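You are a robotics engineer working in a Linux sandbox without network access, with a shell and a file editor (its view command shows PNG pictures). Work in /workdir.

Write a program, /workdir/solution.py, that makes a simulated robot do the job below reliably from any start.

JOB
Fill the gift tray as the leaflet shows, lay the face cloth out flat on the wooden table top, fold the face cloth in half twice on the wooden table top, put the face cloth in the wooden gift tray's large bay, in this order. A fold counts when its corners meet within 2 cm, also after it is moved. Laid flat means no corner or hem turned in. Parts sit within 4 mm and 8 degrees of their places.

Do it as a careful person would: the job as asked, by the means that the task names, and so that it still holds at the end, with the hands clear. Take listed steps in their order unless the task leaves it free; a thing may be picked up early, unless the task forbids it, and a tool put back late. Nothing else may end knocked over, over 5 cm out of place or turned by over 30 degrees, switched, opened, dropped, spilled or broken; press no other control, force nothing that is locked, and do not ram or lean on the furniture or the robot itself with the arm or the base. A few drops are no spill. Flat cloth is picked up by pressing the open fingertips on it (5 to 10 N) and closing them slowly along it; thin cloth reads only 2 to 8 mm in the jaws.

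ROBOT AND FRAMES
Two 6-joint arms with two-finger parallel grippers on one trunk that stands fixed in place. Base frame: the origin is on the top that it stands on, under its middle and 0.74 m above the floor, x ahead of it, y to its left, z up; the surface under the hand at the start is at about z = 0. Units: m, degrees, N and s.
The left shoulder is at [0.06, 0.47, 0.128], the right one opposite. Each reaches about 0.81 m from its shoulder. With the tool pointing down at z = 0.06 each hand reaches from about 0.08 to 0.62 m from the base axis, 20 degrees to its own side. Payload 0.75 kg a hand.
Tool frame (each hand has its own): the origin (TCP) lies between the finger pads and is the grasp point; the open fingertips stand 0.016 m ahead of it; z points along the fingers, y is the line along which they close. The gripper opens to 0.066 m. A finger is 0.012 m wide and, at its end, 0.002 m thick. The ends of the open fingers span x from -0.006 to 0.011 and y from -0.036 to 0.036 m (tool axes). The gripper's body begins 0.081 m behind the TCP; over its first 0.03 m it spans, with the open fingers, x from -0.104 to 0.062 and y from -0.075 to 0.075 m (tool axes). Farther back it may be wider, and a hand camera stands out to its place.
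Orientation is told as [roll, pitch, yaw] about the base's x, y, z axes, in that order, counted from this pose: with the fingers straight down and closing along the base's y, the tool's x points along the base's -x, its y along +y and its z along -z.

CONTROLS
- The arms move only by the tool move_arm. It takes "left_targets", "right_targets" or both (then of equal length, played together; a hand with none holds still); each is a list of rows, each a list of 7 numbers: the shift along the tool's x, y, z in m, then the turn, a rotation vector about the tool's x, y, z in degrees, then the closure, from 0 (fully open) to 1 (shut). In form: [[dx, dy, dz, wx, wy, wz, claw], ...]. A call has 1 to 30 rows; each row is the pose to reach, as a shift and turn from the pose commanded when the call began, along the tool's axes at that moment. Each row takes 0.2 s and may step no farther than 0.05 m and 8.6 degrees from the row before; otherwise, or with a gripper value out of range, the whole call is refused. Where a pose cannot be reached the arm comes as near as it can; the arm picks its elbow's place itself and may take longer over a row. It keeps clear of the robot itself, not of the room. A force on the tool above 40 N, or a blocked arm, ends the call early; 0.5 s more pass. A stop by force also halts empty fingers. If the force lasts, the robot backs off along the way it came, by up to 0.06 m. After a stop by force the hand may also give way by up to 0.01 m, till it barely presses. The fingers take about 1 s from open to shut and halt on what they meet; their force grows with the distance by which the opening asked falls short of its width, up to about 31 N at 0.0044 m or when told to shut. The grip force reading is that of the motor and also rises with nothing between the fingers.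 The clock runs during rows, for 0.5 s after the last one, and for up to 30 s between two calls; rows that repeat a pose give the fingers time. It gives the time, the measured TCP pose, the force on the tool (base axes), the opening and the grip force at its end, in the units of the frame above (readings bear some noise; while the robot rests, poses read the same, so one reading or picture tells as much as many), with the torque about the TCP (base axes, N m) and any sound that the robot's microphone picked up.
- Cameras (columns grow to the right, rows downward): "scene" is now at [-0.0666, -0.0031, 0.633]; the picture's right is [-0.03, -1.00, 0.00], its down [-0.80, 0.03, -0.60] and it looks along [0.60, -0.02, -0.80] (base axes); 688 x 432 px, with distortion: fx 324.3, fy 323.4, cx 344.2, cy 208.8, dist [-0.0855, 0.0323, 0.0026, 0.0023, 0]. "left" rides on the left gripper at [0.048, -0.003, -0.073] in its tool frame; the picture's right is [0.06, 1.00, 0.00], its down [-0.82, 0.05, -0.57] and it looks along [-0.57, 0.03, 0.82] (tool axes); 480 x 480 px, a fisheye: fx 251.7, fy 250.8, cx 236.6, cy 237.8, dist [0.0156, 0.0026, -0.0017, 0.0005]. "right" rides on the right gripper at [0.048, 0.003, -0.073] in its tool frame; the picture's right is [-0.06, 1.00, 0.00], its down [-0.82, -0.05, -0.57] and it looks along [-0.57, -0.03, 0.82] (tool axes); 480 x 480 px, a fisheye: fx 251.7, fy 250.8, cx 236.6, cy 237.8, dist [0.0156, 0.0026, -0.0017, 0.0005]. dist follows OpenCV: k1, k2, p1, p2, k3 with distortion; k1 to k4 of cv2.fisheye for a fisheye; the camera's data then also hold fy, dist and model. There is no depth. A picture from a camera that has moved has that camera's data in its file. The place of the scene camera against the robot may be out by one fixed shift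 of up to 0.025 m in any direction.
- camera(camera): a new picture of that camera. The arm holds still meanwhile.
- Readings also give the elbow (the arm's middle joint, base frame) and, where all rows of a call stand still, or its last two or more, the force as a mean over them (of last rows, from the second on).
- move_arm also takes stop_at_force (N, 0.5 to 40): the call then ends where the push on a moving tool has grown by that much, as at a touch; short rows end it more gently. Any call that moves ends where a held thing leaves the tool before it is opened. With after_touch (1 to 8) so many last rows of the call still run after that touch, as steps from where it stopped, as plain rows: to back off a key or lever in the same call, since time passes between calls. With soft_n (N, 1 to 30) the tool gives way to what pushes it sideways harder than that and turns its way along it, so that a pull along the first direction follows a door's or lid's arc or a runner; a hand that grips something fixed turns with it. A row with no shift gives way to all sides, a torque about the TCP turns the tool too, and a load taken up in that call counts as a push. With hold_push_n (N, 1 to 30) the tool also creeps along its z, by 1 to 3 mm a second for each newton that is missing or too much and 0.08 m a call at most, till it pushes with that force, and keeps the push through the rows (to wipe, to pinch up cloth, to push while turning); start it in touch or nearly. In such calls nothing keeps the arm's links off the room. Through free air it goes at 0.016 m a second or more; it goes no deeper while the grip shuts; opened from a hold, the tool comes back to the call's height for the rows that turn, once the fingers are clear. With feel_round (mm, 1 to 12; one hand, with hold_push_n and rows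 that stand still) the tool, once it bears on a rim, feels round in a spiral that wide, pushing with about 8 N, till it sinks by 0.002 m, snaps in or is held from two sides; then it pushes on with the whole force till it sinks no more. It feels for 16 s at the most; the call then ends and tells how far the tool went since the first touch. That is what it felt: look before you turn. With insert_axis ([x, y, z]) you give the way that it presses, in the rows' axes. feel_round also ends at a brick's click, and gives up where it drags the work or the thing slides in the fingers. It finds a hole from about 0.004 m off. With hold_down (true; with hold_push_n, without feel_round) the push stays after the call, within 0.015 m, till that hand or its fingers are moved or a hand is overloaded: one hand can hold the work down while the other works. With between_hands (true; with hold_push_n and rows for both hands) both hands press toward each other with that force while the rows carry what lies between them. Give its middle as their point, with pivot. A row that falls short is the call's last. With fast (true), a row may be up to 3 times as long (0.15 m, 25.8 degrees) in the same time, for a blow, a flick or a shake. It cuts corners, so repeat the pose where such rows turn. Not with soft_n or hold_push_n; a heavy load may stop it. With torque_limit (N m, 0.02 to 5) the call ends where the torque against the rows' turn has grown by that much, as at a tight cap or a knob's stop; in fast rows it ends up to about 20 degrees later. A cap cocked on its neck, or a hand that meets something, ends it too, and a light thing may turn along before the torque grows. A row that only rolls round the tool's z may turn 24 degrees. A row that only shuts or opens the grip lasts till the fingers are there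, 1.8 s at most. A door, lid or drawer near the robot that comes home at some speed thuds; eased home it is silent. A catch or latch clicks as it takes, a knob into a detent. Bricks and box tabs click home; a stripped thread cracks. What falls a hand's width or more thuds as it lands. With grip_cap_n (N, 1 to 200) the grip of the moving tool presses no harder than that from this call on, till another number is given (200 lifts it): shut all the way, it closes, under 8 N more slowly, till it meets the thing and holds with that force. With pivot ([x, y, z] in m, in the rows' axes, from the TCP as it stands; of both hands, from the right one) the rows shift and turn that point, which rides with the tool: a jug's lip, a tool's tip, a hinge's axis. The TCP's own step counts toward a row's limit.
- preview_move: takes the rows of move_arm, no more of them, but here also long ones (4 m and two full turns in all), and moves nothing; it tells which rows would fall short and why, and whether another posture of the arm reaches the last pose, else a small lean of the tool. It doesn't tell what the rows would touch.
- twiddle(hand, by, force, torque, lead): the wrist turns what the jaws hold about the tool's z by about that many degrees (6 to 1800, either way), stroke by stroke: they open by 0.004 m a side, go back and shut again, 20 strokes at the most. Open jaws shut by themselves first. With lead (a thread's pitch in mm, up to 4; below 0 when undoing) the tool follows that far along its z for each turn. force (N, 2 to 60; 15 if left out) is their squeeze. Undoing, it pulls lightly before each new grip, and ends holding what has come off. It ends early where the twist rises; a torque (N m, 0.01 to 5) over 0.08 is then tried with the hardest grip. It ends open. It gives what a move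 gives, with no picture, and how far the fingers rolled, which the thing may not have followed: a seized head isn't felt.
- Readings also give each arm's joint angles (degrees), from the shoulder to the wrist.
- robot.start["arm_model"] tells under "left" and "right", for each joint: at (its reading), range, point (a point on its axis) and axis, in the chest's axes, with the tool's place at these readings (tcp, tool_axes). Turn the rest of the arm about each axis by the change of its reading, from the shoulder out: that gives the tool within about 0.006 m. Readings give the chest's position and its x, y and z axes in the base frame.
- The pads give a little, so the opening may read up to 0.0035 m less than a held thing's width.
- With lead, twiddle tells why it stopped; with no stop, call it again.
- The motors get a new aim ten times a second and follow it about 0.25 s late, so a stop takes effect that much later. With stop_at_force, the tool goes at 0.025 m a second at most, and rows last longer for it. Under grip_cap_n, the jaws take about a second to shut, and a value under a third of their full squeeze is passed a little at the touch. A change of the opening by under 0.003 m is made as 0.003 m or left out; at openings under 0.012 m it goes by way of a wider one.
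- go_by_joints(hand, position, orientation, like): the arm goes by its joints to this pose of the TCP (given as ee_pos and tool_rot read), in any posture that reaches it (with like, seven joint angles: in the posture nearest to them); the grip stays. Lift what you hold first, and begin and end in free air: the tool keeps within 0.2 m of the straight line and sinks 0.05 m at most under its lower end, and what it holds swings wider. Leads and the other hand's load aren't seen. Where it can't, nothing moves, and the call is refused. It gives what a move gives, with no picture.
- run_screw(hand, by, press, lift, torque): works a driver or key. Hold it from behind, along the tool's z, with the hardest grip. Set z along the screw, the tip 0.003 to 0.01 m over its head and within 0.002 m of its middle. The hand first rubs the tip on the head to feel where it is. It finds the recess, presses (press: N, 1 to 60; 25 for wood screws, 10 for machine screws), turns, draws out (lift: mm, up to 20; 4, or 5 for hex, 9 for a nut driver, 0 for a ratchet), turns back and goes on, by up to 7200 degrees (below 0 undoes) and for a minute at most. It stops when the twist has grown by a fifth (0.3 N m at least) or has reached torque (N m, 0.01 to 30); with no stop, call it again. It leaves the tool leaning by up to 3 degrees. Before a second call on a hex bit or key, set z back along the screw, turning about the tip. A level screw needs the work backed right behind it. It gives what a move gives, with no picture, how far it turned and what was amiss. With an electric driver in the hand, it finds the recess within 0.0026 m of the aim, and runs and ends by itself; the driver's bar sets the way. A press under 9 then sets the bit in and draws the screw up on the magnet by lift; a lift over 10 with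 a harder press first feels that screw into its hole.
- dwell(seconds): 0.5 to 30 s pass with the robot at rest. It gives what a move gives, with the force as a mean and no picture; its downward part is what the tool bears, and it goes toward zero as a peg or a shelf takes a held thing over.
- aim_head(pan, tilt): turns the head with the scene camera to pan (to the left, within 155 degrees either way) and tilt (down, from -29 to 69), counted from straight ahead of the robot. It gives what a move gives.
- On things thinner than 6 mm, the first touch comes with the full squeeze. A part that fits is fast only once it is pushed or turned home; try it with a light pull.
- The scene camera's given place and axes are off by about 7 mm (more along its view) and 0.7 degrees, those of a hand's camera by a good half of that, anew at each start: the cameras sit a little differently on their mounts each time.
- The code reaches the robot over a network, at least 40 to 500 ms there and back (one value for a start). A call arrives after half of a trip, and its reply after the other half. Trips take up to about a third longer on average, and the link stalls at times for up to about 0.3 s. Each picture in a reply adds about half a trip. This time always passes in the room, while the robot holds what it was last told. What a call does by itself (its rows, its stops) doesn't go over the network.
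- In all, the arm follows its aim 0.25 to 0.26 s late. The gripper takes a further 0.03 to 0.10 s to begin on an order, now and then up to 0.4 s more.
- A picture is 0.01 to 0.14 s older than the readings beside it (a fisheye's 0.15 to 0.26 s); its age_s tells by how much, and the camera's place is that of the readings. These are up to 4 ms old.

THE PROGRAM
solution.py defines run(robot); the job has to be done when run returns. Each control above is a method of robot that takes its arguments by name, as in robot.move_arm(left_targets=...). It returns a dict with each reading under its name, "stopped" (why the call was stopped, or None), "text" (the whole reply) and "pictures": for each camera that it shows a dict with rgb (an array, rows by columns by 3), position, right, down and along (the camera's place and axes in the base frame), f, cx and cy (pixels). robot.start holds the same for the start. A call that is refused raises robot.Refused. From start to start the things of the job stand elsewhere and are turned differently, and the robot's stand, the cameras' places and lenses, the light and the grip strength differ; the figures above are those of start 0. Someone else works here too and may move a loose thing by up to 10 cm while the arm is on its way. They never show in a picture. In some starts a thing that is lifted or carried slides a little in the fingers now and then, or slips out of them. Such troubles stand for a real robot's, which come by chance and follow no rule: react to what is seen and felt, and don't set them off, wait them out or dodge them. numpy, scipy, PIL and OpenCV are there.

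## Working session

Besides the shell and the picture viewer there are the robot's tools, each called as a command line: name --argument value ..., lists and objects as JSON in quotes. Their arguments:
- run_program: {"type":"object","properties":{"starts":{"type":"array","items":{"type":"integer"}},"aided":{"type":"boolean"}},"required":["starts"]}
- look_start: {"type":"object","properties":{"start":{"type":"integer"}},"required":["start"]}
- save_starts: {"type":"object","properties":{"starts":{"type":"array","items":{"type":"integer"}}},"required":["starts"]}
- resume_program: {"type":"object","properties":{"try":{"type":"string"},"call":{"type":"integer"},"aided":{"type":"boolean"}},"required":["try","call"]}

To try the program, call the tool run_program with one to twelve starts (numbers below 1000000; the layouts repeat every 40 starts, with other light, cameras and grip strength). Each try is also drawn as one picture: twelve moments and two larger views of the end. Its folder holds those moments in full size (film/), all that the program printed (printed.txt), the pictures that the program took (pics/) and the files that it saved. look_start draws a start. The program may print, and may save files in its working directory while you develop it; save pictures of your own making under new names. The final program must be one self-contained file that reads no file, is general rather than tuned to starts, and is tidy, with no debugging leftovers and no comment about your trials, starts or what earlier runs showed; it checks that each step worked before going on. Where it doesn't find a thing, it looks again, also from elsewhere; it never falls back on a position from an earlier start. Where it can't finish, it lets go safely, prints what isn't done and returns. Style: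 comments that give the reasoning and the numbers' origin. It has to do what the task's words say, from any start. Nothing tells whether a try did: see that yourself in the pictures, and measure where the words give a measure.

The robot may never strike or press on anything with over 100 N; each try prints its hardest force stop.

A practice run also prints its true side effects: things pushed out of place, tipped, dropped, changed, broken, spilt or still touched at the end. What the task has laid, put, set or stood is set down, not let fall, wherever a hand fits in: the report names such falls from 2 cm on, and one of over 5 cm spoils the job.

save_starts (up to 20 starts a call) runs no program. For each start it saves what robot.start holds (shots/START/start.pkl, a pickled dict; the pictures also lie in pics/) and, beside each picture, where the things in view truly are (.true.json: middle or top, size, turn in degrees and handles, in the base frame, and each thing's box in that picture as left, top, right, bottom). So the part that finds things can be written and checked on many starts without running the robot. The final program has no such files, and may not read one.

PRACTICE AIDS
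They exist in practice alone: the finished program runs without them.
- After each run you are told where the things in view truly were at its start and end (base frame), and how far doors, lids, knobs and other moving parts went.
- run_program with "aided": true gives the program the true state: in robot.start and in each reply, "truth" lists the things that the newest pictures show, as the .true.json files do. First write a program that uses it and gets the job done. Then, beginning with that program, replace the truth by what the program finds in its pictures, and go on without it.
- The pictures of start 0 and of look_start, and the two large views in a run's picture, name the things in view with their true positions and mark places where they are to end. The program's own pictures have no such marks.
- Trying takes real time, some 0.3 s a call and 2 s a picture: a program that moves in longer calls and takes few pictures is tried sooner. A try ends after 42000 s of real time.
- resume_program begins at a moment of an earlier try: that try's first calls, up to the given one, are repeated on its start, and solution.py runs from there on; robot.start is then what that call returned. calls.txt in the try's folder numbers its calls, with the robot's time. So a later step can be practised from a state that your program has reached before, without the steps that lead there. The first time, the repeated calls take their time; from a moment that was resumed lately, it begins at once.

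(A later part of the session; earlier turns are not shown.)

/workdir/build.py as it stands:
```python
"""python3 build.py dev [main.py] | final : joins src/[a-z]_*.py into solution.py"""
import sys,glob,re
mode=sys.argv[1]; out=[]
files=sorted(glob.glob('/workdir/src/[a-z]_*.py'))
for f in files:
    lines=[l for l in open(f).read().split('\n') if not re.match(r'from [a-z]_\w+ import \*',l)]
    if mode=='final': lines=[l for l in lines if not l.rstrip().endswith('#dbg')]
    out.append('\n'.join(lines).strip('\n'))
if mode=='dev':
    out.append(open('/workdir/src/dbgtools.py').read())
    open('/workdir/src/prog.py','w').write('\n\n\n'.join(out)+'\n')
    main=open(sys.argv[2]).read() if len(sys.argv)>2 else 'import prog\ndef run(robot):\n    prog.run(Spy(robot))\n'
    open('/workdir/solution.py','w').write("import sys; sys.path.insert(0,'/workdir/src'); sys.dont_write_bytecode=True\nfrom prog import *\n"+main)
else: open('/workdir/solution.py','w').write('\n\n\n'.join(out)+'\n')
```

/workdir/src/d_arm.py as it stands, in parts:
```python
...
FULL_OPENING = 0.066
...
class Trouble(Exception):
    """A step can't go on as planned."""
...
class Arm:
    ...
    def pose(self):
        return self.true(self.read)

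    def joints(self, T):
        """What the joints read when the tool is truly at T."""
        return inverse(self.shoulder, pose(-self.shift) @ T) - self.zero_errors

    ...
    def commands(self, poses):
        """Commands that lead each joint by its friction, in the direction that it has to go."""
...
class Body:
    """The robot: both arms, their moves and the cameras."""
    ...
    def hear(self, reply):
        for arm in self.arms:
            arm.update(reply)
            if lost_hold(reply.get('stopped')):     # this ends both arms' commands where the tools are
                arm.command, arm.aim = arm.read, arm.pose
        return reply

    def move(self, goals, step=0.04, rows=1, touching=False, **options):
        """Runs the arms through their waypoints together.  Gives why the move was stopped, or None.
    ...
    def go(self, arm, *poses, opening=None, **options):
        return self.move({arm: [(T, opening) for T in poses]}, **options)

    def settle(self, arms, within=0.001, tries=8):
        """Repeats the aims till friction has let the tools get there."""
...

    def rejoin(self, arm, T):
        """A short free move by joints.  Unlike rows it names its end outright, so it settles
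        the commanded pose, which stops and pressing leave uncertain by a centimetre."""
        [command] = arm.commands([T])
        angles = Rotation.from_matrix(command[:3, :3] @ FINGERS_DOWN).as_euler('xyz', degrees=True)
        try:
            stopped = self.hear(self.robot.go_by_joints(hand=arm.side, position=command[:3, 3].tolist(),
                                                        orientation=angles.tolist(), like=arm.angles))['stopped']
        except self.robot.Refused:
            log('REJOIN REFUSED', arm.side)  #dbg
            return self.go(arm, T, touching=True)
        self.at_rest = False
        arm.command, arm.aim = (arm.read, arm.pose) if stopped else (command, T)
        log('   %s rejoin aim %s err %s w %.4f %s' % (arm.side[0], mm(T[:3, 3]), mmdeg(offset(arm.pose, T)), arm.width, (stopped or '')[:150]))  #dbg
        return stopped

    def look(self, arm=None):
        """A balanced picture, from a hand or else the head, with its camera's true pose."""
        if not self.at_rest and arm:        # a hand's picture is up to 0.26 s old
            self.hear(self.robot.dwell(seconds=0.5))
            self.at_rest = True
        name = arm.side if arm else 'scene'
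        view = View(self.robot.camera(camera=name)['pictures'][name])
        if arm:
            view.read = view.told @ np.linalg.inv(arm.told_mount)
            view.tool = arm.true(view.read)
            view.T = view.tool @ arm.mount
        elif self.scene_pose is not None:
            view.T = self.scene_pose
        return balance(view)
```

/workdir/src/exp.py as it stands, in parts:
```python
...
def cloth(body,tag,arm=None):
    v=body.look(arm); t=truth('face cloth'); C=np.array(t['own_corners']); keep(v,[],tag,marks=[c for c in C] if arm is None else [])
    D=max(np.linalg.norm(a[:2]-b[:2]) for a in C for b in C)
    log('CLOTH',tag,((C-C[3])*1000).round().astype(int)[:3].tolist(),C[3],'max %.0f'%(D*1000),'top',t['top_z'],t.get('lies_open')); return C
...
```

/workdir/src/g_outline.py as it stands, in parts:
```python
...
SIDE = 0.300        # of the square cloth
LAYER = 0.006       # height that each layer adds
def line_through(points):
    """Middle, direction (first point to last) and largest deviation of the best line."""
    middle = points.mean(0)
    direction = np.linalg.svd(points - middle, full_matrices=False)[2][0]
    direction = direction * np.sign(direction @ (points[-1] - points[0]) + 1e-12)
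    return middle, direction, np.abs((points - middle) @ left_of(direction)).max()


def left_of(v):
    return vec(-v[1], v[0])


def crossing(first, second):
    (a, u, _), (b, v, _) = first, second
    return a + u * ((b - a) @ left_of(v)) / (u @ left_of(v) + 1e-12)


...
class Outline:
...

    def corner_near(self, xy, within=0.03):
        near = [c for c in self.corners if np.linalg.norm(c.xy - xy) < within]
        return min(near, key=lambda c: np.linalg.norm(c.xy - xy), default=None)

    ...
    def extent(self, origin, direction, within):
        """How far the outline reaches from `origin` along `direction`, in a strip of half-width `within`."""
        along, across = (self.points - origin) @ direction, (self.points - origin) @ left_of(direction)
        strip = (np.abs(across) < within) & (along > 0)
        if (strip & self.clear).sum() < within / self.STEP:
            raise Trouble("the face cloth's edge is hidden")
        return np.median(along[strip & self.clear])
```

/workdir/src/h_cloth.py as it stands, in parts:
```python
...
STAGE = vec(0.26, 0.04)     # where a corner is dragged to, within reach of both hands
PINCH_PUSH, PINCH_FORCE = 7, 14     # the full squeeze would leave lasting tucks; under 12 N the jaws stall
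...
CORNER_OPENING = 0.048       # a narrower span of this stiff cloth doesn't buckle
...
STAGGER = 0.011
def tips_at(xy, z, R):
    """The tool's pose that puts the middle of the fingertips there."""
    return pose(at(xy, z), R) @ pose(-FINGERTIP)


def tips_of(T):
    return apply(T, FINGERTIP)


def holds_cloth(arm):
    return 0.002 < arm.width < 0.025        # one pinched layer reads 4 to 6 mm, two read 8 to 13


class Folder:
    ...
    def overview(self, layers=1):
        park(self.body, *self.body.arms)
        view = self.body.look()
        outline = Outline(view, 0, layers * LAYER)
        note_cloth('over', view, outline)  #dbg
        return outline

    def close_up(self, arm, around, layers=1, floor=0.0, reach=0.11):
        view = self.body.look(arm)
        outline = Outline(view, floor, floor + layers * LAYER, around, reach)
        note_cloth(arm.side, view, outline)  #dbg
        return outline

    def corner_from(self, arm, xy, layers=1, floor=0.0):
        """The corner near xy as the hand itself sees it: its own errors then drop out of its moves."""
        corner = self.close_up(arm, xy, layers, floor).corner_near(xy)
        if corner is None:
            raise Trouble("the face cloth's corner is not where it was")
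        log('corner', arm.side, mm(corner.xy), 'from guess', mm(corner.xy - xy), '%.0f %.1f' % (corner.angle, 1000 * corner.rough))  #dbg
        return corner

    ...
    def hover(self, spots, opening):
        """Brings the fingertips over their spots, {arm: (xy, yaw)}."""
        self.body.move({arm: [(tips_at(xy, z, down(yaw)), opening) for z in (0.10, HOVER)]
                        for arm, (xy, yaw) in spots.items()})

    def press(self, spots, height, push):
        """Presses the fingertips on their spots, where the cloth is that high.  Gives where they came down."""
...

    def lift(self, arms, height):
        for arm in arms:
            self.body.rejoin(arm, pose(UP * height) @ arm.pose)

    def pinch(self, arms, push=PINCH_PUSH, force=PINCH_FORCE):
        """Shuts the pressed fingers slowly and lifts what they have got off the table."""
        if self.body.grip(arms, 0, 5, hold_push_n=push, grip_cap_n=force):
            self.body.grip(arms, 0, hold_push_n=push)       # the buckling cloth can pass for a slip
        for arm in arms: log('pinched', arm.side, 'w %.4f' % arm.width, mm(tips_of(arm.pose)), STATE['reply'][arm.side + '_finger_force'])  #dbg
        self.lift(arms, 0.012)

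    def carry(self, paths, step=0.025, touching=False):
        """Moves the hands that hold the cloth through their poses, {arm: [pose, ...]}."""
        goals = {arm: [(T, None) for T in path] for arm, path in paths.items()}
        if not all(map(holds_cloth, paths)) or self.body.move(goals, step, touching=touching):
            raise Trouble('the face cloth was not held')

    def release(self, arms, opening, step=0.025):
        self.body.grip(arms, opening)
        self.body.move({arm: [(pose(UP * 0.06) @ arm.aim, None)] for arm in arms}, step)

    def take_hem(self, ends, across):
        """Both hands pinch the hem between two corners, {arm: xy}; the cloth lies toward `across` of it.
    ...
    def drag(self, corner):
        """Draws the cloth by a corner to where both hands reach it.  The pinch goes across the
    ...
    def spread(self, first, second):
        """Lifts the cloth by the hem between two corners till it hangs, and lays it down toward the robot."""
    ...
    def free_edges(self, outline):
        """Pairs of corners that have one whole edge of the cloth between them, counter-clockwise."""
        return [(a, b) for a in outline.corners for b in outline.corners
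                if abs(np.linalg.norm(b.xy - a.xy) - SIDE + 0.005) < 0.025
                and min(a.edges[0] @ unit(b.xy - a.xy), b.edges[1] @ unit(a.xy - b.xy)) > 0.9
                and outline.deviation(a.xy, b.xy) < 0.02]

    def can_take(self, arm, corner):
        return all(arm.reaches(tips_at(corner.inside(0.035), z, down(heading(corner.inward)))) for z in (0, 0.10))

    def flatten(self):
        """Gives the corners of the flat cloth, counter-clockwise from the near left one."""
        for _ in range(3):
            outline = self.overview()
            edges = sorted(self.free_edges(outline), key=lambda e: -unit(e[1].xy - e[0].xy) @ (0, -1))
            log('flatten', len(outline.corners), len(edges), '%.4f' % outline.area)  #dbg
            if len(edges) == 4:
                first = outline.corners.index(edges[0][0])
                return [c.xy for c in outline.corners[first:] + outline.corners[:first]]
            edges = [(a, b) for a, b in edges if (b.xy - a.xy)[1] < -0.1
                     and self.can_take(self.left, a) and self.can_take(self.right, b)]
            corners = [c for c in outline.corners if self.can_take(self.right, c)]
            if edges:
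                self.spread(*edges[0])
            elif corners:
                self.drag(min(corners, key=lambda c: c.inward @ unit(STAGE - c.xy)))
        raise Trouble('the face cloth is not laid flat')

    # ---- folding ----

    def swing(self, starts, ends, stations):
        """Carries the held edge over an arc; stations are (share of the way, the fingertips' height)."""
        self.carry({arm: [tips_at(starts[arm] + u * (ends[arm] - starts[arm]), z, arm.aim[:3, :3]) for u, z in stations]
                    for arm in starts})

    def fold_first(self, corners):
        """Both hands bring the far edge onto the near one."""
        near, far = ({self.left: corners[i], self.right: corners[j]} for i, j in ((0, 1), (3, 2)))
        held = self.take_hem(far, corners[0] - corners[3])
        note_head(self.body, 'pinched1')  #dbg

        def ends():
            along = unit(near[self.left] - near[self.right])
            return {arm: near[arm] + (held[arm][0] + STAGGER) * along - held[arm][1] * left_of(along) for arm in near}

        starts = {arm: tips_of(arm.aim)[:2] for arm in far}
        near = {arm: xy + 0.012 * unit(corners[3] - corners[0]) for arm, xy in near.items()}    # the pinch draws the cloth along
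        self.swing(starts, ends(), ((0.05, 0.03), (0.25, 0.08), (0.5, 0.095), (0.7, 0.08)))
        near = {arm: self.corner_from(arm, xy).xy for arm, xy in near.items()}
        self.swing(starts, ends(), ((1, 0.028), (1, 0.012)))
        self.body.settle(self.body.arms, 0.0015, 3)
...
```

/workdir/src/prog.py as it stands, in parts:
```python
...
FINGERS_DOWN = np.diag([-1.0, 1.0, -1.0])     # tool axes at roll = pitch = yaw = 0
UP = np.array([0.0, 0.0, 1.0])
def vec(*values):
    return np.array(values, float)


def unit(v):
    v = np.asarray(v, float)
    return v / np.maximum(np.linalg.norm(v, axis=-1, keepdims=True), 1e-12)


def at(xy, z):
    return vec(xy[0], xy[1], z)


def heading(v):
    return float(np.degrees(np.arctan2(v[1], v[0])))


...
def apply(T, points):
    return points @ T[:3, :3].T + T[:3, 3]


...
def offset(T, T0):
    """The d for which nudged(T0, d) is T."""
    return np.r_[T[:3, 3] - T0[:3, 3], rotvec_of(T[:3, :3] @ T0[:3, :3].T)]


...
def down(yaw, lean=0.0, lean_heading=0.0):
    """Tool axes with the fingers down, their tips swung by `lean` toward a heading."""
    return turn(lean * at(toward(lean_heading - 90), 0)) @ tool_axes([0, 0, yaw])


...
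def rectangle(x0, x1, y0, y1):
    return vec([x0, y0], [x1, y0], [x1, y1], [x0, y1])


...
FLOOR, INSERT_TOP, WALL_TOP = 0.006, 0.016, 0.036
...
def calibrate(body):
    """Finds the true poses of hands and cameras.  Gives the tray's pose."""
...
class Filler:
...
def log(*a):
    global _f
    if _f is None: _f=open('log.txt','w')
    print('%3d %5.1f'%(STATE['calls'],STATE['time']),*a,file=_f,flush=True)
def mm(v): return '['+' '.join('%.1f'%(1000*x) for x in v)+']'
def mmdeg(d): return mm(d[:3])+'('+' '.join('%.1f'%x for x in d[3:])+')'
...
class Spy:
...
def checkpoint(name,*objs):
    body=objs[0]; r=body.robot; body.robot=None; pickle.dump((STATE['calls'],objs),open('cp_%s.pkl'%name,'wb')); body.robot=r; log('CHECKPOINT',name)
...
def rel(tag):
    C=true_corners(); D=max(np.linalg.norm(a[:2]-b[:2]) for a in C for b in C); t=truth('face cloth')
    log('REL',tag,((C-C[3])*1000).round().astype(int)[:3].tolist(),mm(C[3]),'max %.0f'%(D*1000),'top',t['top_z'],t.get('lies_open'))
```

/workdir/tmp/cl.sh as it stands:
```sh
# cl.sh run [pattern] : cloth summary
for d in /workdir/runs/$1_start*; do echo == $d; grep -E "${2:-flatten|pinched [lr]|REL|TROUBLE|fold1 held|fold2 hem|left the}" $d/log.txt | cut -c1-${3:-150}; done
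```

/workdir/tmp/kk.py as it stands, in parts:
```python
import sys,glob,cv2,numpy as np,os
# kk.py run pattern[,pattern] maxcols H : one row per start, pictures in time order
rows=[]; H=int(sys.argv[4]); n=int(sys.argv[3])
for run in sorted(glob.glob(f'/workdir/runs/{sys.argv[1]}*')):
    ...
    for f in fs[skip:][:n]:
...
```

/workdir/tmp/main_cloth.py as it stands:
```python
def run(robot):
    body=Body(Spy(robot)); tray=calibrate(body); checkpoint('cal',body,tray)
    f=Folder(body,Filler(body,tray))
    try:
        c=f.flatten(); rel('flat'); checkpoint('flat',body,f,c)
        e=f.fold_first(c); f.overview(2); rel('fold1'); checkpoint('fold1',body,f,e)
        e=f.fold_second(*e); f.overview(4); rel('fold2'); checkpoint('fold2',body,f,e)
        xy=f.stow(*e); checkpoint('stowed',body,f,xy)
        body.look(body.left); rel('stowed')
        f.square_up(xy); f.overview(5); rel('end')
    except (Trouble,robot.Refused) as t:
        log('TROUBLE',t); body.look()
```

View /workdir/tmp/m.png

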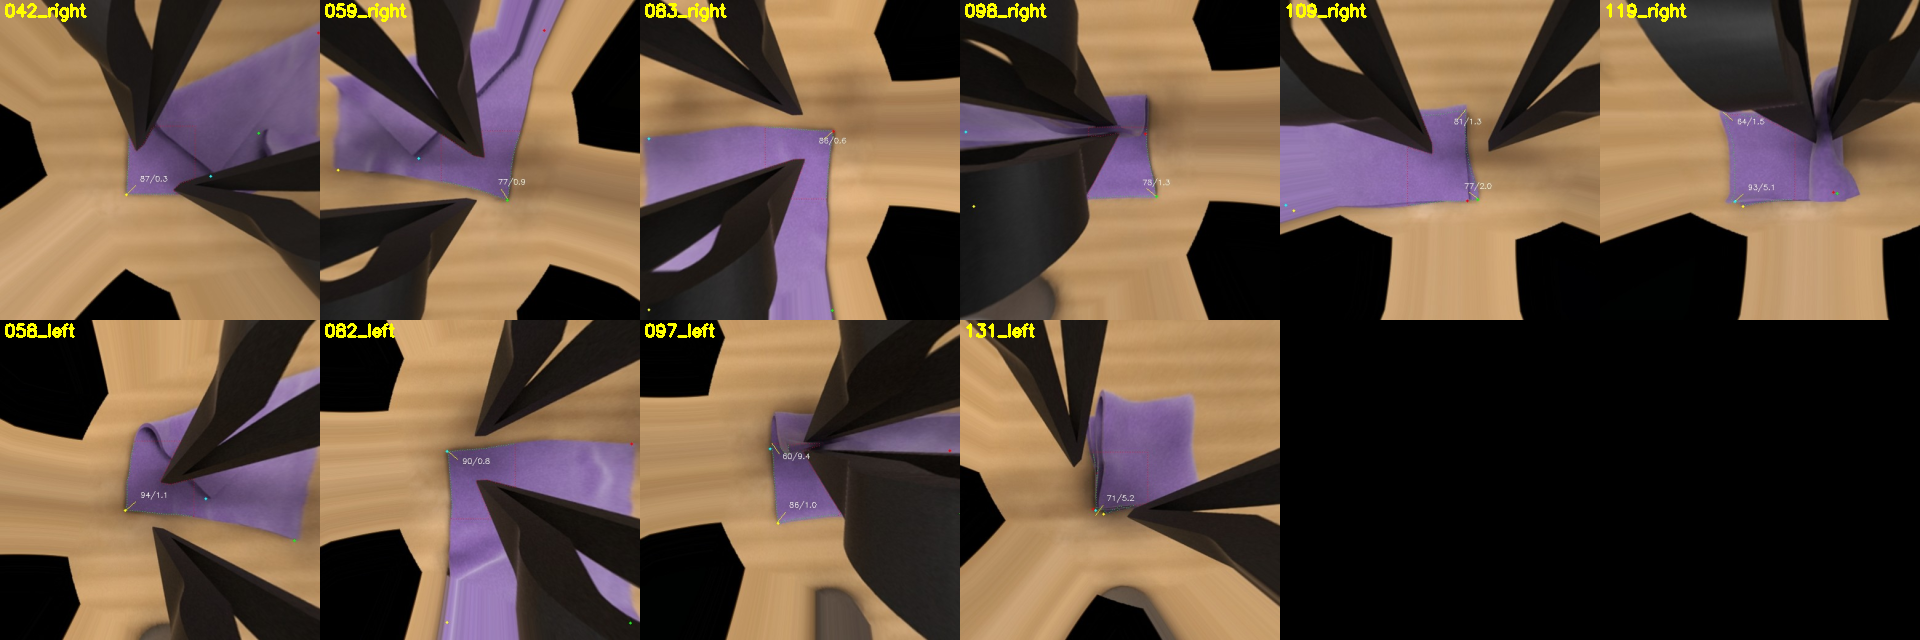

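```bash
cd /workdir; python3 - <<'E'
p='src/g_outline.py'; s=open(p).read()
s=s.replace('''    def corner_near(self, xy, within=0.03):''','''    def rectangle(self, depth, width, within):
        """Its corners, counter-clockwise from the near left one, if it is a rectangle of about that size."""
        box = cv2.boxPoints(cv2.minAreaRect(self.points.astype(np.float32)))
        count = len(self.points)
        marks = sorted(np.linalg.norm(self.points - corner, axis=1).argmin() for corner in box)
        spans = [np.arange(a + 4, b - 3) % count for a, b in zip(marks, marks[1:] + [marks[0] + count])]
        if min(map(len, spans)) < 10:
            return None
        lines = [line_through(self.points[span]) for span in spans]
        corners = np.array([crossing(lines[i - 1], lines[i]) for i in range(4)])
        corners = np.roll(corners, -(corners @ (-1, 1)).argmax(), 0)
        sides = np.linalg.norm(np.roll(corners, -1, 0) - corners, axis=1)
        log('  rectangle', mm(sides), 'stray', mm([line[2] for line in lines]), mm(corners[0]), '%.0f' % heading(corners[0] - corners[1]))  #dbg
        fits = np.abs(sides - (width, depth) * 2).max() < within and max(line[2] for line in lines) < within
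        return corners if fits else None

    def corner_near(self, xy, within=0.03):''')
open(p,'w').write(s)

p='src/d_arm.py'; s=open(p).read()
a=s.index("    def rejoin(self, arm, T):"); b=s.index("    def look(self, arm=None):")
s=s[:a]+'''    def rejoin(self, arm, T):
        """A short free move by joints.  Unlike rows it names its end outright, so it settles the
        commanded pose, which stops and pressing leave uncertain by a centimetre.  False if refused."""
        [command] = arm.commands([T])
        angles = Rotation.from_matrix(command[:3, :3] @ FINGERS_DOWN).as_euler('xyz', degrees=True)
        try:
            stopped = self.hear(self.robot.go_by_joints(hand=arm.side, position=command[:3, 3].tolist(),
                                                        orientation=angles.tolist(), like=arm.angles))['stopped']
        except self.robot.Refused:      # as when the hands are close together
            return False
        self.at_rest = False
        arm.command, arm.aim = (arm.read, arm.pose) if stopped else (command, T)
        log('   %s rejoin aim %s err %s w %.4f %s' % (arm.side[0], mm(T[:3, 3]), mmdeg(offset(arm.pose, T)), arm.width, (stopped or '')[:150]))  #dbg
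        return True

    def lift(self, arms, height):
        """Takes the hands up out of a touch, which has shifted their commands by an unknown height."""
        arms = [arm for arm in arms if not self.rejoin(arm, pose(UP * height) @ arm.pose)]
        if arms and not self.move({arm: [(pose(UP * (height + 0.01)) @ arm.pose, None)] for arm in arms}, touching=True):
            for arm in arms:
                shift = pose(UP * (arm.pose - arm.aim)[2, 3])
                arm.command, arm.aim = shift @ arm.command, shift @ arm.aim

'''+s[b:]
open(p,'w').write(s)

p='src/h_cloth.py'; s=open(p).read()
s=s.replace('''    def lift(self, arms, height):
        for arm in arms:
            self.body.rejoin(arm, pose(UP * height) @ arm.pose)

''','').replace("self.lift(","self.body.lift(")
a=s.index("    def flatten(self):")
s=s[:a]+'''    def flatten(self):
        """One step toward a flat cloth.  True if it lies flat already."""
        outline = self.overview()
        edges = sorted(self.free_edges(outline), key=lambda e: -unit(e[1].xy - e[0].xy) @ (0, -1))
        log('flatten', len(outline.corners), len(edges), '%.4f' % outline.area, mm([np.linalg.norm(a.xy - b.xy) for a, b in edges]))  #dbg
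        if len(edges) == 4:
            return True
        edges = [(a, b) for a, b in edges if (b.xy - a.xy)[1] < -0.1
                 and self.can_take(self.left, a) and self.can_take(self.right, b)]
        corners = [c for c in outline.corners if self.can_take(self.right, c)]
        if edges:
            self.spread(*edges[0])
        elif corners:
            self.drag(min(corners, key=lambda c: c.inward @ unit(STAGE - c.xy)))
        return False

    # ---- folding ----

    def swing(self, starts, ends, stations):
        """Carries the held edge over an arc; stations are (share of the way, the fingertips' height)."""
        self.carry({arm: [tips_at(starts[arm] + u * (ends[arm] - starts[arm]), z, arm.aim[:3, :3]) for u, z in stations]
                    for arm in starts})

    def unroll(self, arms, onward, opening):
        """Opens the jaws on a finished fold.  The inner finger keeps its place, lest it drag the layers."""
        self.body.move({arm: [(pose(at(onward * (opening - arm.width) / 2, 0)) @ arm.aim, opening)] for arm in arms},
                       rows=6, touching=True)
        self.body.move({arm: [(pose(UP * 0.06) @ arm.aim, None)] for arm in arms}, 0.02)

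    def fold_first(self, corners):
        """Both hands bring the far edge onto the near one."""
        near, far = ({self.left: corners[i], self.right: corners[j]} for i, j in ((0, 1), (3, 2)))
        back = unit(corners[0] - corners[3])
        held = self.take_hem(far, back)

        def ends():
            along = unit(near[self.left] - near[self.right])
            return {arm: near[arm] + (held[arm][0] + STAGGER) * along - held[arm][1] * left_of(along) for arm in near}

        starts = {arm: tips_of(arm.aim)[:2] for arm in far}
        self.swing(starts, ends(), ((0.05, 0.03), (0.25, 0.08), (0.5, 0.095), (0.7, 0.08)))
        near = {arm: self.corner_from(arm, xy).xy for arm, xy in near.items()}      # the lifting may have drawn them along
        self.swing(starts, ends(), ((1, 0.028), (1, 0.012)))
        self.body.settle(self.body.arms, 0.0015, 3)
        for arm in near: log('fold1 held', mm(held[arm]), 'end err', mm(tips_of(arm.pose) - at(ends()[arm], 0.012)))  #dbg
        self.body.look(); rel('laid1')  #dbg
        self.unroll(self.body.arms, back, 0.046)

    def fold_second(self, corners):
        """The right hand brings the middle of the right end, both layers, onto the left end."""
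        arm, opening = self.right, 0.053
        along = unit(corners[0] + corners[3] - corners[1] - corners[2])
        ahead = -left_of(along)
        right_end, left_end = (corners[1] + corners[2]) / 2, (corners[0] + corners[3]) / 2
        self.hover({arm: (right_end + 0.025 * along, heading(ahead))}, opening)
        inner = right_end + 0.05 * along
        right_end = inner - self.close_up(arm, right_end, 2).extent(inner, -along, 0.015) * along
        landed = self.press({arm: (right_end + 0.025 * along, heading(ahead))}, 2 * LAYER, PINCH_PUSH)[arm]
        hem = (landed - right_end) @ along + arm.width / 2 + 0.006
        self.pinch([arm])
        left_end += ((landed - right_end) @ ahead) * ahead - 0.015 * along
        self.swing({arm: landed}, {arm: left_end - hem * along}, ((0.05, 0.03), (0.25, 0.08), (0.55, 0.09)))
        inner = left_end - 0.03 * along
        left_end = inner + self.close_up(arm, left_end, 2).extent(inner, along, 0.02) * along
        self.swing({arm: landed}, {arm: left_end - hem * along}, ((0.75, 0.072), (1, 0.038), (1, 0.02)))
        self.body.settle([arm], 0.0015, 3)
        log('fold2 hem %.1f' % (1000 * hem), 'left end', mm(left_end), 'end err', mm(tips_of(arm.pose) - at(left_end - hem * along, 0.02)))  #dbg
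        self.body.look(); rel('laid2')  #dbg
        self.unroll([arm], along, FULL_OPENING)

    # ---- into the tray ----

    def bay_corner(self):
        """The nearer corner between the bay's high walls, and the diagonal from it."""
        tray = self.filler.tray
        side = np.sign(tray[0, 1])
        return apply(tray, vec(-0.144, -0.099 * side, 0))[:2], tray[:2, :2] @ unit((1, side))

    def stow(self, corners):
        """Takes the four corners between the jaws, so that no layer can slide, and lays the stack in the bay."""
        arm, depth = self.left, 0.032
        inward = unit(corners[2] - corners[0])
        self.hover({arm: (corners[0] + depth * inward, heading(inward))}, FULL_OPENING)
        start = self.corner_from(arm, corners[0], 4).xy + depth * inward
        self.press({arm: (start, heading(inward))}, LAYER, 4)
        self.pinch([arm], 4)
        corner, diagonal = self.bay_corner()
        end, R, R1 = corner + (depth + 0.018) * diagonal, down(heading(inward)), down(heading(diagonal))
        # It is peeled up toward its far corner, and laid down the other way round.
        self.carry({arm: [tips_at(start + 0.01 * inward, 0.06, R), tips_at(start + 0.05 * inward, 0.15, R),
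                          tips_at((0.26, 0.08), 0.23, R), tips_at((0.28, 0.15), 0.27, R),
                          tips_at(end + 0.17 * diagonal, 0.27, R1)]}, 0.022)
        self.body.look(); rel('hang')  #dbg
        self.carry({arm: [tips_at(end + ahead * diagonal, z, R1) for ahead, z in
                          ((0.17, 0.20), (0.10, 0.15), (0.03, 0.06), (0, 0.025), (0, 0.012))]}, 0.014)
        self.release([arm], 0.05, 0.006)
        self.body.look(arm); rel('stowed'); checkpoint('stowed', self.body, self, end - depth * diagonal)  #dbg
        self.square_up(end - depth * diagonal)

    def square_up(self, xy):
        """Slides the stack into the bay's corner, whose walls line its layers up."""
        body, arm = self.body, self.left
        corner, diagonal = self.bay_corner()
        R = down(heading(diagonal))
        xy = self.corner_from(arm, xy, 4, FLOOR).xy
        start = xy + 0.08 * diagonal
        end = start + corner - xy - 0.008 * diagonal
        body.go(arm, tips_at(start, 0.055, R), opening=0.03)
        body.go(arm, *[tips_at(spot, FLOOR + 0.014, R) for spot in (start, end)], step=0.005, touching=True)
        body.go(arm, pose(UP * 0.04) @ arm.pose, step=0.005)

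    # ---- the whole ----

    def let_go(self):
        """Sets down whatever the hands still hold, and takes them clear."""
        arms = [arm for arm in self.body.arms if holds_cloth(arm)]
        if arms:
            self.body.move({arm: [(pose(UP * min(0, 0.02 - tips_of(arm.pose)[2])) @ arm.pose, None)] for arm in arms},
                           0.02, touching=True)
        self.release(self.body.arms, CORNER_OPENING)

    def fold_and_stow(self):
        steps = [(self.fold_first, (SIDE, SIDE), 1), (self.fold_second, (0.147, SIDE), 2), (self.stow, (0.147, 0.15), 4)]
        done = None         # how many of these steps are done; None till the cloth is flat
        for _ in range(12):
            try:
                if done is None:
                    done = 0 if self.flatten() else None
                    continue
                step, size, layers = steps[done]
                corners = self.overview(layers).rectangle(*size, 0.025)
                rel('step%d' % done); checkpoint('step%d' % done, self.body, self, corners)  #dbg
                if corners is None:
                    done = None
                    continue
                step(corners)
                done += 1
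                if done == len(steps):
                    return
            except Trouble as trouble:
                log('TROUBLE', trouble)  #dbg
                self.let_go()
        raise Trouble('the face cloth is not done')
'''
open(p,'w').write(s)
open('tmp/main_cloth.py','w').write('''def run(robot):
    body=Body(Spy(robot)); tray=calibrate(body); checkpoint('cal',body,tray)
    f=Folder(body,Filler(body,tray))
    try:
        f.fold_and_stow(); f.overview(5); rel('end')
    except (Trouble,robot.Refused) as t:
        log('GAVE UP',t); body.look()
''')
E
python3 build.py dev tmp/main_cloth.py; sed -i 's/flatten|pinched \[lr\]|REL|TROUBLE|fold1 held|fold2 hem|left the/flatten|REL|TROUBLE|GAVE|rectangle/' tmp/cl.sh
```

```text
(no output)
```

run_program --starts '[0,33,36,35,7,12]' --aided true

```text
start 0: the program ran to its end; ended at 236 s after 162 calls; force stops 0; side effects: none; picture: runs/037_start0/film.png
truly, at the start (base frame, m): wooden gift tray middle [0.31, 0.455, 0.018], turned -90.0 degrees; slatted soap dish middle [0.486, 0.535, 0.024], turned -90.0 degrees; blossom bath soap middle [0.486, 0.445, 0.021], turned -90.0 degrees; hand balm tin middle [0.479, 0.377, 0.025], turned -112.0 degrees; face cloth middle [0.468, -0.38, 0.007], its own corners [[0.454, -0.43, 0.008], [0.617, -0.527, 0.024], [0.384, -0.352, 0.008], [0.354, -0.215, 0.003]], 63% lying open; wooden table top top [0.346, 0.12, 0.0], turned -90.0 degrees; wooden gift tray's large bay top [0.31, 0.502, 0.006], turned -90.0 degrees; gift board middle [0.486, 0.45, 0.004], turned -90.0 degrees; bath gift leaflet middle [0.636, 0.55, 0.133], turned -90.0 degrees; microwave door middle [0.346, -0.804, 0.311], turned to 0.0 degrees (shut 0.0, open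 100.0)
truly, at the end (base frame, m): wooden gift tray middle [0.31, 0.455, 0.018], turned -90.0 degrees; slatted soap dish middle [0.486, 0.535, 0.024], turned -90.0 degrees; blossom bath soap middle [0.486, 0.445, 0.021], turned -90.0 degrees; hand balm tin middle [0.479, 0.377, 0.025], turned -112.0 degrees; face cloth middle [0.296, 0.512, 0.025], its own corners [[0.225, 0.583, 0.04], [0.229, 0.587, 0.033], [0.225, 0.585, 0.028], [0.229, 0.572, 0.009]], 24% lying open; wooden table top top [0.346, 0.12, 0.0], turned -90.0 degrees; wooden gift tray's large bay top [0.31, 0.502, 0.006], turned -90.0 degrees; microwave door middle [0.346, -0.804, 0.311], turned to 0.0 degrees (shut 0.0, open 100.0); gift board middle [0.486, 0.45, 0.004], turned -90.0 degrees; bath gift leaflet middle [0.636, 0.55, 0.133], turned -90.0 degrees; top left sink unit drawer middle [0.375, -0.891, 0.047], slid to 0.0 (shut 0.0, open 0.475)
truly, parts that move: microwave door turns from 0 (shut) to 100 (open) degrees: 0 at the start, 0 to 0 on the way, 0 at the end; top left sink unit drawer slides from 0 (shut) to 475 (open) mm: 0 at the start, 0 to 0 on the way, 0 at the end

start 33: the program ran to its end; ended at 413 s after 262 calls; force stops 0; side effects: none; picture: runs/037_start33/film.png
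truly, at the start (base frame, m): wooden gift tray middle [0.316, 0.34, 0.018], turned -90.0 degrees; slatted soap dish middle [0.486, 0.435, 0.024], turned -90.0 degrees; blossom bath soap middle [0.476, 0.332, 0.021], turned 104.0 degrees; hand balm tin middle [0.468, 0.232, 0.025], turned -146.0 degrees; face cloth middle [0.409, -0.477, 0.007], its own corners [[0.414, -0.529, 0.008], [0.6, -0.563, 0.024], [0.32, -0.48, 0.008], [0.244, -0.362, 0.003]], 62% lying open; wooden table top top [0.346, 0.02, 0.0], turned -90.0 degrees; wooden gift tray's large bay top [0.316, 0.387, 0.006], turned -90.0 degrees; gift board middle [0.486, 0.35, 0.004], turned -90.0 degrees
truly, at the end (base frame, m): wooden gift tray middle [0.316, 0.34, 0.018], turned -90.0 degrees; slatted soap dish middle [0.486, 0.435, 0.024], turned -90.0 degrees; blossom bath soap middle [0.476, 0.332, 0.021], turned 104.0 degrees; hand balm tin middle [0.468, 0.232, 0.025], turned -146.0 degrees; face cloth middle [0.295, -0.003, 0.013], its own corners [[0.275, 0.124, 0.008], [0.157, -0.036, 0.018], [0.271, 0.038, 0.013], [0.337, 0.131, 0.006]], 40% lying open; wooden table top top [0.346, 0.02, 0.0], turned -90.0 degrees; wooden gift tray's large bay top [0.316, 0.387, 0.006], turned -90.0 degrees; bath gift leaflet middle [0.636, 0.45, 0.133], turned -90.0 degrees; gift board middle [0.486, 0.35, 0.004], turned -90.0 degrees
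truly, parts that move: microwave door turns from 0 (shut) to 100 (open) degrees: 0 at the start, 0 to 0 on the way, 0 at the end

start 36: the program ran to its end; ended at 415 s after 257 calls; force stops 0; side effects: none; picture: runs/037_start36/film.png
truly, at the start (base frame, m): wooden gift tray middle [0.316, 0.44, 0.018], turned -90.0 degrees; slatted soap dish middle [0.486, 0.535, 0.024], turned -90.0 degrees; blossom bath soap middle [0.486, 0.445, 0.021], turned -90.0 degrees; hand balm tin middle [0.471, 0.298, 0.022], turned -163.0 degrees; face cloth middle [0.444, -0.357, 0.007], its own corners [[0.415, -0.4, 0.008], [0.537, -0.544, 0.024], [0.374, -0.302, 0.008], [0.391, -0.163, 0.003]], 62% lying open; wooden table top top [0.346, 0.12, 0.0], turned -90.0 degrees; wooden gift tray's large bay top [0.316, 0.487, 0.006], turned -90.0 degrees; gift board middle [0.486, 0.45, 0.004], turned -90.0 degrees; bath gift leaflet middle [0.636, 0.55, 0.133], turned -90.0 degrees
truly, at the end (base frame, m): wooden gift tray middle [0.316, 0.44, 0.018], turned -90.0 degrees; slatted soap dish middle [0.486, 0.535, 0.024], turned -90.0 degrees; blossom bath soap middle [0.486, 0.445, 0.021], turned -90.0 degrees; hand balm tin middle [0.471, 0.298, 0.022], turned -163.0 degrees; face cloth middle [0.249, 0.002, 0.013], its own corners [[0.183, 0.083, 0.021], [0.199, 0.011, 0.047], [0.181, 0.065, 0.003], [0.18, 0.084, 0.015]], 27% lying open; wooden table top top [0.346, 0.12, 0.0], turned -90.0 degrees; wooden gift tray's large bay top [0.316, 0.487, 0.006], turned -90.0 degrees; gift board middle [0.486, 0.45, 0.004], turned -90.0 degrees; bath gift leaflet middle [0.636, 0.55, 0.133], turned -90.0 degrees
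truly, parts that move: microwave door turns from 0 (shut) to 100 (open) degrees: 0 at the start, 0 to 0 on the way, 0 at the end; top left sink unit drawer slides from 0 (shut) to 475 (open) mm: 0 at the start, 0 to 0 on the way, 0 at the end

start 35: the program ran to its end; ended at 338 s after 223 calls; force stops 0; side effects: none; picture: runs/037_start35/film.png
truly, at the start (base frame, m): wooden gift tray middle [0.311, 0.374, 0.018], turned 92.0 degrees; slatted soap dish middle [0.486, 0.535, 0.024], turned -90.0 degrees; blossom bath soap middle [0.486, 0.445, 0.021], turned -90.0 degrees; hand balm tin middle [0.475, 0.38, 0.025], turned 170.0 degrees; face cloth middle [0.414, -0.384, 0.007], its own corners [[0.399, -0.434, 0.008], [0.559, -0.535, 0.024], [0.33, -0.354, 0.008], [0.304, -0.216, 0.003]], 62% lying open; wooden table top top [0.346, 0.12, 0.0], turned -90.0 degrees; wooden gift tray's large bay top [0.313, 0.327, 0.006], turned 92.0 degrees; gift board middle [0.486, 0.45, 0.004], turned -90.0 degrees; bath gift leaflet middle [0.649, 0.556, 0.133], turned -89.0 degrees
truly, at the end (base frame, m): wooden gift tray middle [0.311, 0.374, 0.018], turned 92.0 degrees; slatted soap dish middle [0.486, 0.535, 0.024], turned -90.0 degrees; blossom bath soap middle [0.486, 0.445, 0.021], turned -90.0 degrees; hand balm tin middle [0.475, 0.38, 0.025], turned 170.0 degrees; face cloth middle [0.301, 0.306, 0.024], its own corners [[0.229, 0.239, 0.036], [0.229, 0.236, 0.03], [0.228, 0.239, 0.024], [0.239, 0.242, 0.009]], 23% lying open; wooden table top top [0.346, 0.12, 0.0], turned -90.0 degrees; wooden gift tray's large bay top [0.313, 0.327, 0.006], turned 92.0 degrees; microwave door middle [0.346, -0.804, 0.311], turned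 to 0.0 degrees (shut 0.0, open 100.0); gift board middle [0.486, 0.45, 0.004], turned -90.0 degrees; bath gift leaflet middle [0.649, 0.556, 0.133], turned -89.0 degrees; top left sink unit drawer middle [0.375, -0.891, 0.047], slid to 0.0 (shut 0.0, open 0.475)
truly, parts that move: microwave door turns from 0 (shut) to 100 (open) degrees: 0 at the start, 0 to 0 on the way, 0 at the end; top left sink unit drawer slides from 0 (shut) to 475 (open) mm: 0 at the start, 0 to 0 on the way, 0 at the end

start 7: the program ran to its end; ended at 327 s after 215 calls; force stops 0; side effects: none; picture: runs/037_start7/film.png
truly, at the start (base frame, m): wooden gift tray middle [0.313, 0.457, 0.018], turned -90.0 degrees; slatted soap dish middle [0.486, 0.535, 0.024], turned -90.0 degrees; blossom bath soap middle [0.486, 0.445, 0.021], turned -90.0 degrees; hand balm tin middle [0.485, 0.304, 0.022], turned 140.0 degrees; face cloth middle [0.493, -0.362, 0.007], its own corners [[0.492, -0.414, 0.008], [0.672, -0.471, 0.024], [0.405, -0.354, 0.008], [0.345, -0.227, 0.003]], 62% lying open; wooden table top top [0.346, 0.12, 0.0], turned -90.0 degrees; wooden gift tray's large bay top [0.313, 0.504, 0.006], turned -90.0 degrees; gift board middle [0.486, 0.45, 0.004], turned -90.0 degrees; bath gift leaflet middle [0.64, 0.553, 0.133], turned -91.0 degrees
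truly, at the end (base frame, m): wooden gift tray middle [0.313, 0.457, 0.018], turned -91.0 degrees; slatted soap dish middle [0.486, 0.535, 0.024], turned -90.0 degrees; blossom bath soap middle [0.486, 0.445, 0.021], turned -90.0 degrees; hand balm tin middle [0.485, 0.304, 0.022], turned 140.0 degrees; face cloth middle [0.303, 0.517, 0.024], its own corners [[0.233, 0.583, 0.033], [0.232, 0.598, 0.024], [0.23, 0.579, 0.009], [0.247, 0.563, 0.009]], 25% lying open; wooden table top top [0.346, 0.12, 0.0], turned -90.0 degrees; wooden gift tray's large bay top [0.313, 0.504, 0.006], turned -91.0 degrees; microwave door middle [0.346, -0.804, 0.311], turned to 0.0 degrees (shut 0.0, open 100.0); gift board middle [0.486, 0.45, 0.004], turned -90.0 degrees; bath gift leaflet middle [0.64, 0.553, 0.133], turned -91.0 degrees
truly, parts that move: microwave door turns from 0 (shut) to 100 (open) degrees: 0 at the start, 0 to 0 on the way, 0 at the end; top left sink unit drawer slides from 0 (shut) to 475 (open) mm: 0 at the start, 0 to 0 on the way, 0 at the end

start 12: the program ran to its end; ended at 335 s after 216 calls; force stops 0; side effects: none; picture: runs/037_start12/film.png
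truly, at the start (base frame, m): wooden gift tray middle [0.316, 0.44, 0.018], turned -90.0 degrees; slatted soap dish middle [0.486, 0.535, 0.024], turned -90.0 degrees; blossom bath soap middle [0.487, 0.47, 0.021], turned 89.0 degrees; hand balm tin middle [0.466, 0.306, 0.023], turned -118.0 degrees; face cloth middle [0.471, -0.358, 0.007], its own corners [[0.455, -0.408, 0.008], [0.614, -0.511, 0.024], [0.387, -0.327, 0.008], [0.363, -0.189, 0.003]], 62% lying open; wooden table top top [0.346, 0.12, 0.0], turned -90.0 degrees; wooden gift tray's large bay top [0.316, 0.487, 0.006], turned -90.0 degrees; gift board middle [0.486, 0.45, 0.004], turned -90.0 degrees; bath gift leaflet middle [0.647, 0.534, 0.133], turned -89.0 degrees
truly, at the end (base frame, m): wooden gift tray middle [0.316, 0.44, 0.018], turned -90.0 degrees; slatted soap dish middle [0.486, 0.535, 0.024], turned -90.0 degrees; blossom bath soap middle [0.487, 0.47, 0.021], turned 89.0 degrees; hand balm tin middle [0.466, 0.306, 0.023], turned -118.0 degrees; face cloth middle [0.307, 0.504, 0.024], its own corners [[0.227, 0.572, 0.022], [0.239, 0.581, 0.021], [0.243, 0.578, 0.015], [0.245, 0.565, 0.009]], 25% lying open; wooden table top top [0.346, 0.12, 0.0], turned -90.0 degrees; wooden gift tray's large bay top [0.316, 0.487, 0.006], turned -90.0 degrees; gift board middle [0.486, 0.45, 0.004], turned -90.0 degrees; microwave door middle [0.346, -0.804, 0.311], turned to 0.0 degrees (shut 0.0, open 100.0); bath gift leaflet middle [0.647, 0.534, 0.133], turned -89.0 degrees
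truly, parts that move: microwave door turns from 0 (shut) to 100 (open) degrees: 0 at the start, 0 to 0 on the way, 0 at the end; top left sink unit drawer slides from 0 (shut) to 475 (open) mm: 0 at the start, 0 to 0 on the way, 0 at the end
```

```bash
cd /workdir; sh tmp/cl.sh 037 'flatten|REL (step|end|stowed)|TROUBLE|GAVE' 130;  python3 tmp/kk.py 037 over 10 195
```

```text
== /workdir/runs/037_start0
 39  54.4 flatten 1 0 0.0524 []
 55  81.6 flatten 2 1 0.0575 [282.6]
 77 120.0 flatten 4 4 0.0854 [299.4 292.6 293.1 299.1]
 78 120.0 REL step0 [[8, -292, 0], [303, -282, 0], [295, 19, 0]] [154.0 86.0 3.0] max 423 top 0.008 1.0
106 158.1 REL step1 [[5, -299, 0], [6, -285, 15], [3, 10, 15]] [167.0 91.0 3.0] max 309 top 0.023 0.52
127 188.6 REL step2 [[4, 8, 21], [6, 14, 11], [0, 10, 6]] [170.0 71.0 3.0] max 15 top 0.04 0.27
146 225.7 REL stowed [[-4, 11, 31], [0, 15, 24], [-4, 13, 19]] [229.0 572.0 9.0] max 15 top 0.05 0.24
147 225.7 TROUBLE the face cloth's corner is not where it was
153 233.8 REL step2 [[-4, 11, 31], [0, 15, 24], [-4, 13, 19]] [229.0 572.0 9.0] max 15 top 0.05 0.24
154 233.8 flatten 2 0 0.0212 []
155 233.8 flatten 2 0 0.0212 []
156 233.8 flatten 2 0 0.0212 []
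157 233.8 flatten 2 0 0.0213 []
158 233.8 flatten 2 0 0.0213 []
158 233.8 GAVE UP the face cloth is not done
== /workdir/runs/037_start12
 39  60.3 flatten 1 0 0.0527 []
 57  90.4 flatten 1 0 0.0522 []
 77 121.7 flatten 2 1 0.0573 [279.9]
 99 162.3 flatten 4 4 0.0849 [300.1 289.7 289.5 299.6]
100 162.3 REL step0 [[19, -294, 0], [310, -274, 0], [295, 27, 0]] [154.0 88.0 3.0] max 423 top 0.01 1.0
127 202.5 REL step1 [[23, -299, 0], [20, -284, 15], [5, 11, 14]] [164.0 89.0 3.0] max 311 top 0.023 0.52
147 234.3 REL step2 [[3, 8, 21], [3, 14, 13], [3, 11, 6]] [169.0 70.0 3.0] max 14 top 0.042 0.27
163 269.4 REL stowed [[-18, 7, 13], [-6, 16, 12], [-2, 13, 6]] [245.0 565.0 9.0] max 19 top 0.046 0.25
164 269.4 TROUBLE the face cloth's corner is not where it was
170 277.9 REL step2 [[-18, 7, 13], [-6, 16, 12], [-2, 13, 6]] [245.0 565.0 9.0] max 19 top 0.046 0.25
173 282.1 TROUBLE the face cloth's corner is not where it was
179 289.8 REL step2 [[-18, 7, 13], [-6, 16, 12], [-2, 13, 6]] [245.0 565.0 9.0] max 19 top 0.046 0.25
182 294.0 TROUBLE the face cloth's corner is not where it was
188 301.7 REL step2 [[-18, 7, 13], [-6, 16, 12], [-2, 13, 6]] [245.0 565.0 9.0] max 19 top 0.046 0.25
191 305.9 TROUBLE the face cloth's corner is not where it was
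197 313.7 REL step2 [[-18, 7, 13], [-6, 16, 12], [-2, 13, 6]] [245.0 565.0 9.0] max 19 top 0.046 0.25
200 317.9 TROUBLE the face cloth's corner is not where it was
206 326.4 REL step2 [[-18, 7, 13], [-6, 16, 12], [-2, 13, 6]] [245.0 565.0 9.0] max 19 top 0.046 0.25
209 330.6 TROUBLE the face cloth's corner is not where it was
211 334.1 GAVE UP the face cloth is not done
== /workdir/runs/037_start33
 39  59.0 flatten 1 0 0.0528 []
 48  72.6 TROUBLE the face cloth was not held
 54  80.0 flatten 2 1 0.0557 [284.7]
 72 110.5 flatten 2 0 0.0573 []
 88 138.3 flatten 2 0 0.0362 []
109 170.0 flatten 2 0 0.0356 []
125 198.2 flatten 3 0 0.0353 []
145 228.3 flatten 3 0 0.0348 []
165 258.1 flatten 3 0 0.0351 []
185 288.5 flatten 3 0 0.0347 []
205 325.0 flatten 3 0 0.0342 []
225 357.1 flatten 3 0 0.0337 []
245 387.5 flatten 3 0 0.0338 []
261 412.5 GAVE UP the face cloth is not done
== /workdir/runs/037_start35
 39  55.0 flatten 1 0 0.0528 []
 57  83.6 flatten 1 0 0.0522 []
 77 117.1 flatten 2 1 0.0572 [274.1]
 92 137.5 TROUBLE the face cloth was not held
 99 147.3 flatten 2 1 0.0578 [287.0]
121 184.0 flatten 4 2 0.0831 [298.9 297.1]
144 221.8 flatten 4 4 0.0839 [292.9 282.2 293.0 299.8]
145 221.8 REL step0 [[-6, -290, 0], [279, -309, 0], [294, -9, 0]] [161.0 91.0 3.0] max 416 top 0.014 1.0
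172 262.4 REL step1 [[-17, -300, 0], [-18, -285, 15], [5, 9, 15]] [173.0 95.0 3.0] max 310 top 0.023 0.51
193 292.5 REL step2 [[2, 3, 21], [1, 8, 14], [2, 8, 6]] [176.0 73.0 3.0] max 8 top 0.042 0.27
212 328.9 REL stowed [[-10, -3, 27], [-10, -6, 21], [-11, -3, 15]] [239.0 242.0 9.0] max 12 top 0.05 0.23
213 328.9 TROUBLE the face cloth's corner is not where it was
219 336.9 REL step2 [[-10, -3, 27], [-10, -6, 21], [-11, -3, 15]] [239.0 242.0 9.0] max 12 top 0.05 0.23
220 336.9 flatten 1 0 0.0194 []
221 336.9 flatten 1 0 0.0194 []
221 336.9 GAVE UP the face cloth is not done
== /workdir/runs/037_start36
 39  61.5 flatten 1 0 0.0531 []
 58  93.1 flatten 1 0 0.0521 []
 78 123.8 flatten 2 1 0.0571 [277.7]
102 170.8 flatten 4 2 0.0833 [292.0 297.4]
125 217.1 flatten 4 4 0.0856 [300.8 294.9 276.2 303.2]
126 217.1 REL step0 [[-5, -299, 0], [249, -285, 0], [300, 4, 0]] [168.0 84.0 3.0] max 430 top 0.024 1.0
155 259.3 REL step1 [[-1, -301, 0], [39, -283, 12], [9, 10, 27]] [189.0 73.0 3.0] max 311 top 0.036 0.45
156 259.3 flatten 4 2 0.0385 [309.1 302.7]
179 302.9 flatten 3 1 0.0438 [288.2]
202 345.3 flatten 4 4 0.0833 [294.4 289.6 297.6 300.1]
203 345.3 REL step0 [[0, -299, 7], [-297, -304, 0], [-293, -15, 3]] [462.0 99.0 3.0] max 425 top 0.01 0.98
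231 386.6 REL step1 [[-10, -295, -19], [15, -317, -19], [-1, -18, -19]] [174.0 103.0 22.0] max 317 top 0.027 0.51
249 414.0 GAVE UP the face cloth is not done
== /workdir/runs/037_start7
 39  58.5 flatten 1 0 0.0524 []
 55  86.3 flatten 2 1 0.0575 [277.6]
 70 111.7 TROUBLE the face cloth was not held
 77 121.5 flatten 2 1 0.0584 [288.2]
101 162.1 flatten 4 4 0.0848 [296.0 295.7 293.5 298.8]
102 162.1 REL step0 [[0, -291, 0], [299, -296, 0], [297, 5, 0]] [159.0 91.0 3.0] max 421 top 0.009 1.0
131 201.6 REL step1 [[5, -301, 0], [-2, -285, 15], [5, 11, 15]] [175.0 90.0 3.0] max 312 top 0.024 0.53
150 231.0 REL step2 [[14, 10, 21], [10, 25, 7], [2, 9, 5]] [170.0 63.0 3.0] max 27 top 0.042 0.28
165 264.6 REL stowed [[-14, 20, 24], [-15, 35, 15], [-17, 16, 0]] [247.0 563.0 9.0] max 38 top 0.048 0.25
166 264.6 TROUBLE the face cloth's corner is not where it was
172 272.4 REL step2 [[-14, 20, 24], [-15, 35, 15], [-17, 16, 0]] [247.0 563.0 9.0] max 38 top 0.048 0.25
175 276.4 TROUBLE the face cloth's corner is not where it was
181 284.0 REL step2 [[-14, 20, 24], [-15, 35, 15], [-17, 16, 0]] [247.0 563.0 9.0] max 38 top 0.048 0.25
184 288.1 TROUBLE the face cloth's corner is not where it was
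190 295.8 REL step2 [[-14, 20, 24], [-15, 35, 15], [-17, 16, 0]] [247.0 563.0 9.0] max 38 top 0.048 0.25
193 300.0 TROUBLE the face cloth's corner is not where it was
199 307.4 REL step2 [[-14, 20, 24], [-15, 35, 15], [-17, 16, 0]] [247.0 563.0 9.0] max 38 top 0.048 0.25
202 311.5 TROUBLE the face cloth's corner is not where it was
208 319.1 REL step2 [[-14, 20, 24], [-15, 35, 15], [-17, 16, 0]] [247.0 563.0 9.0] max 38 top 0.048 0.25
211 323.2 TROUBLE the face cloth's corner is not where it was
213 326.3 GAVE UP the face cloth is not done
```

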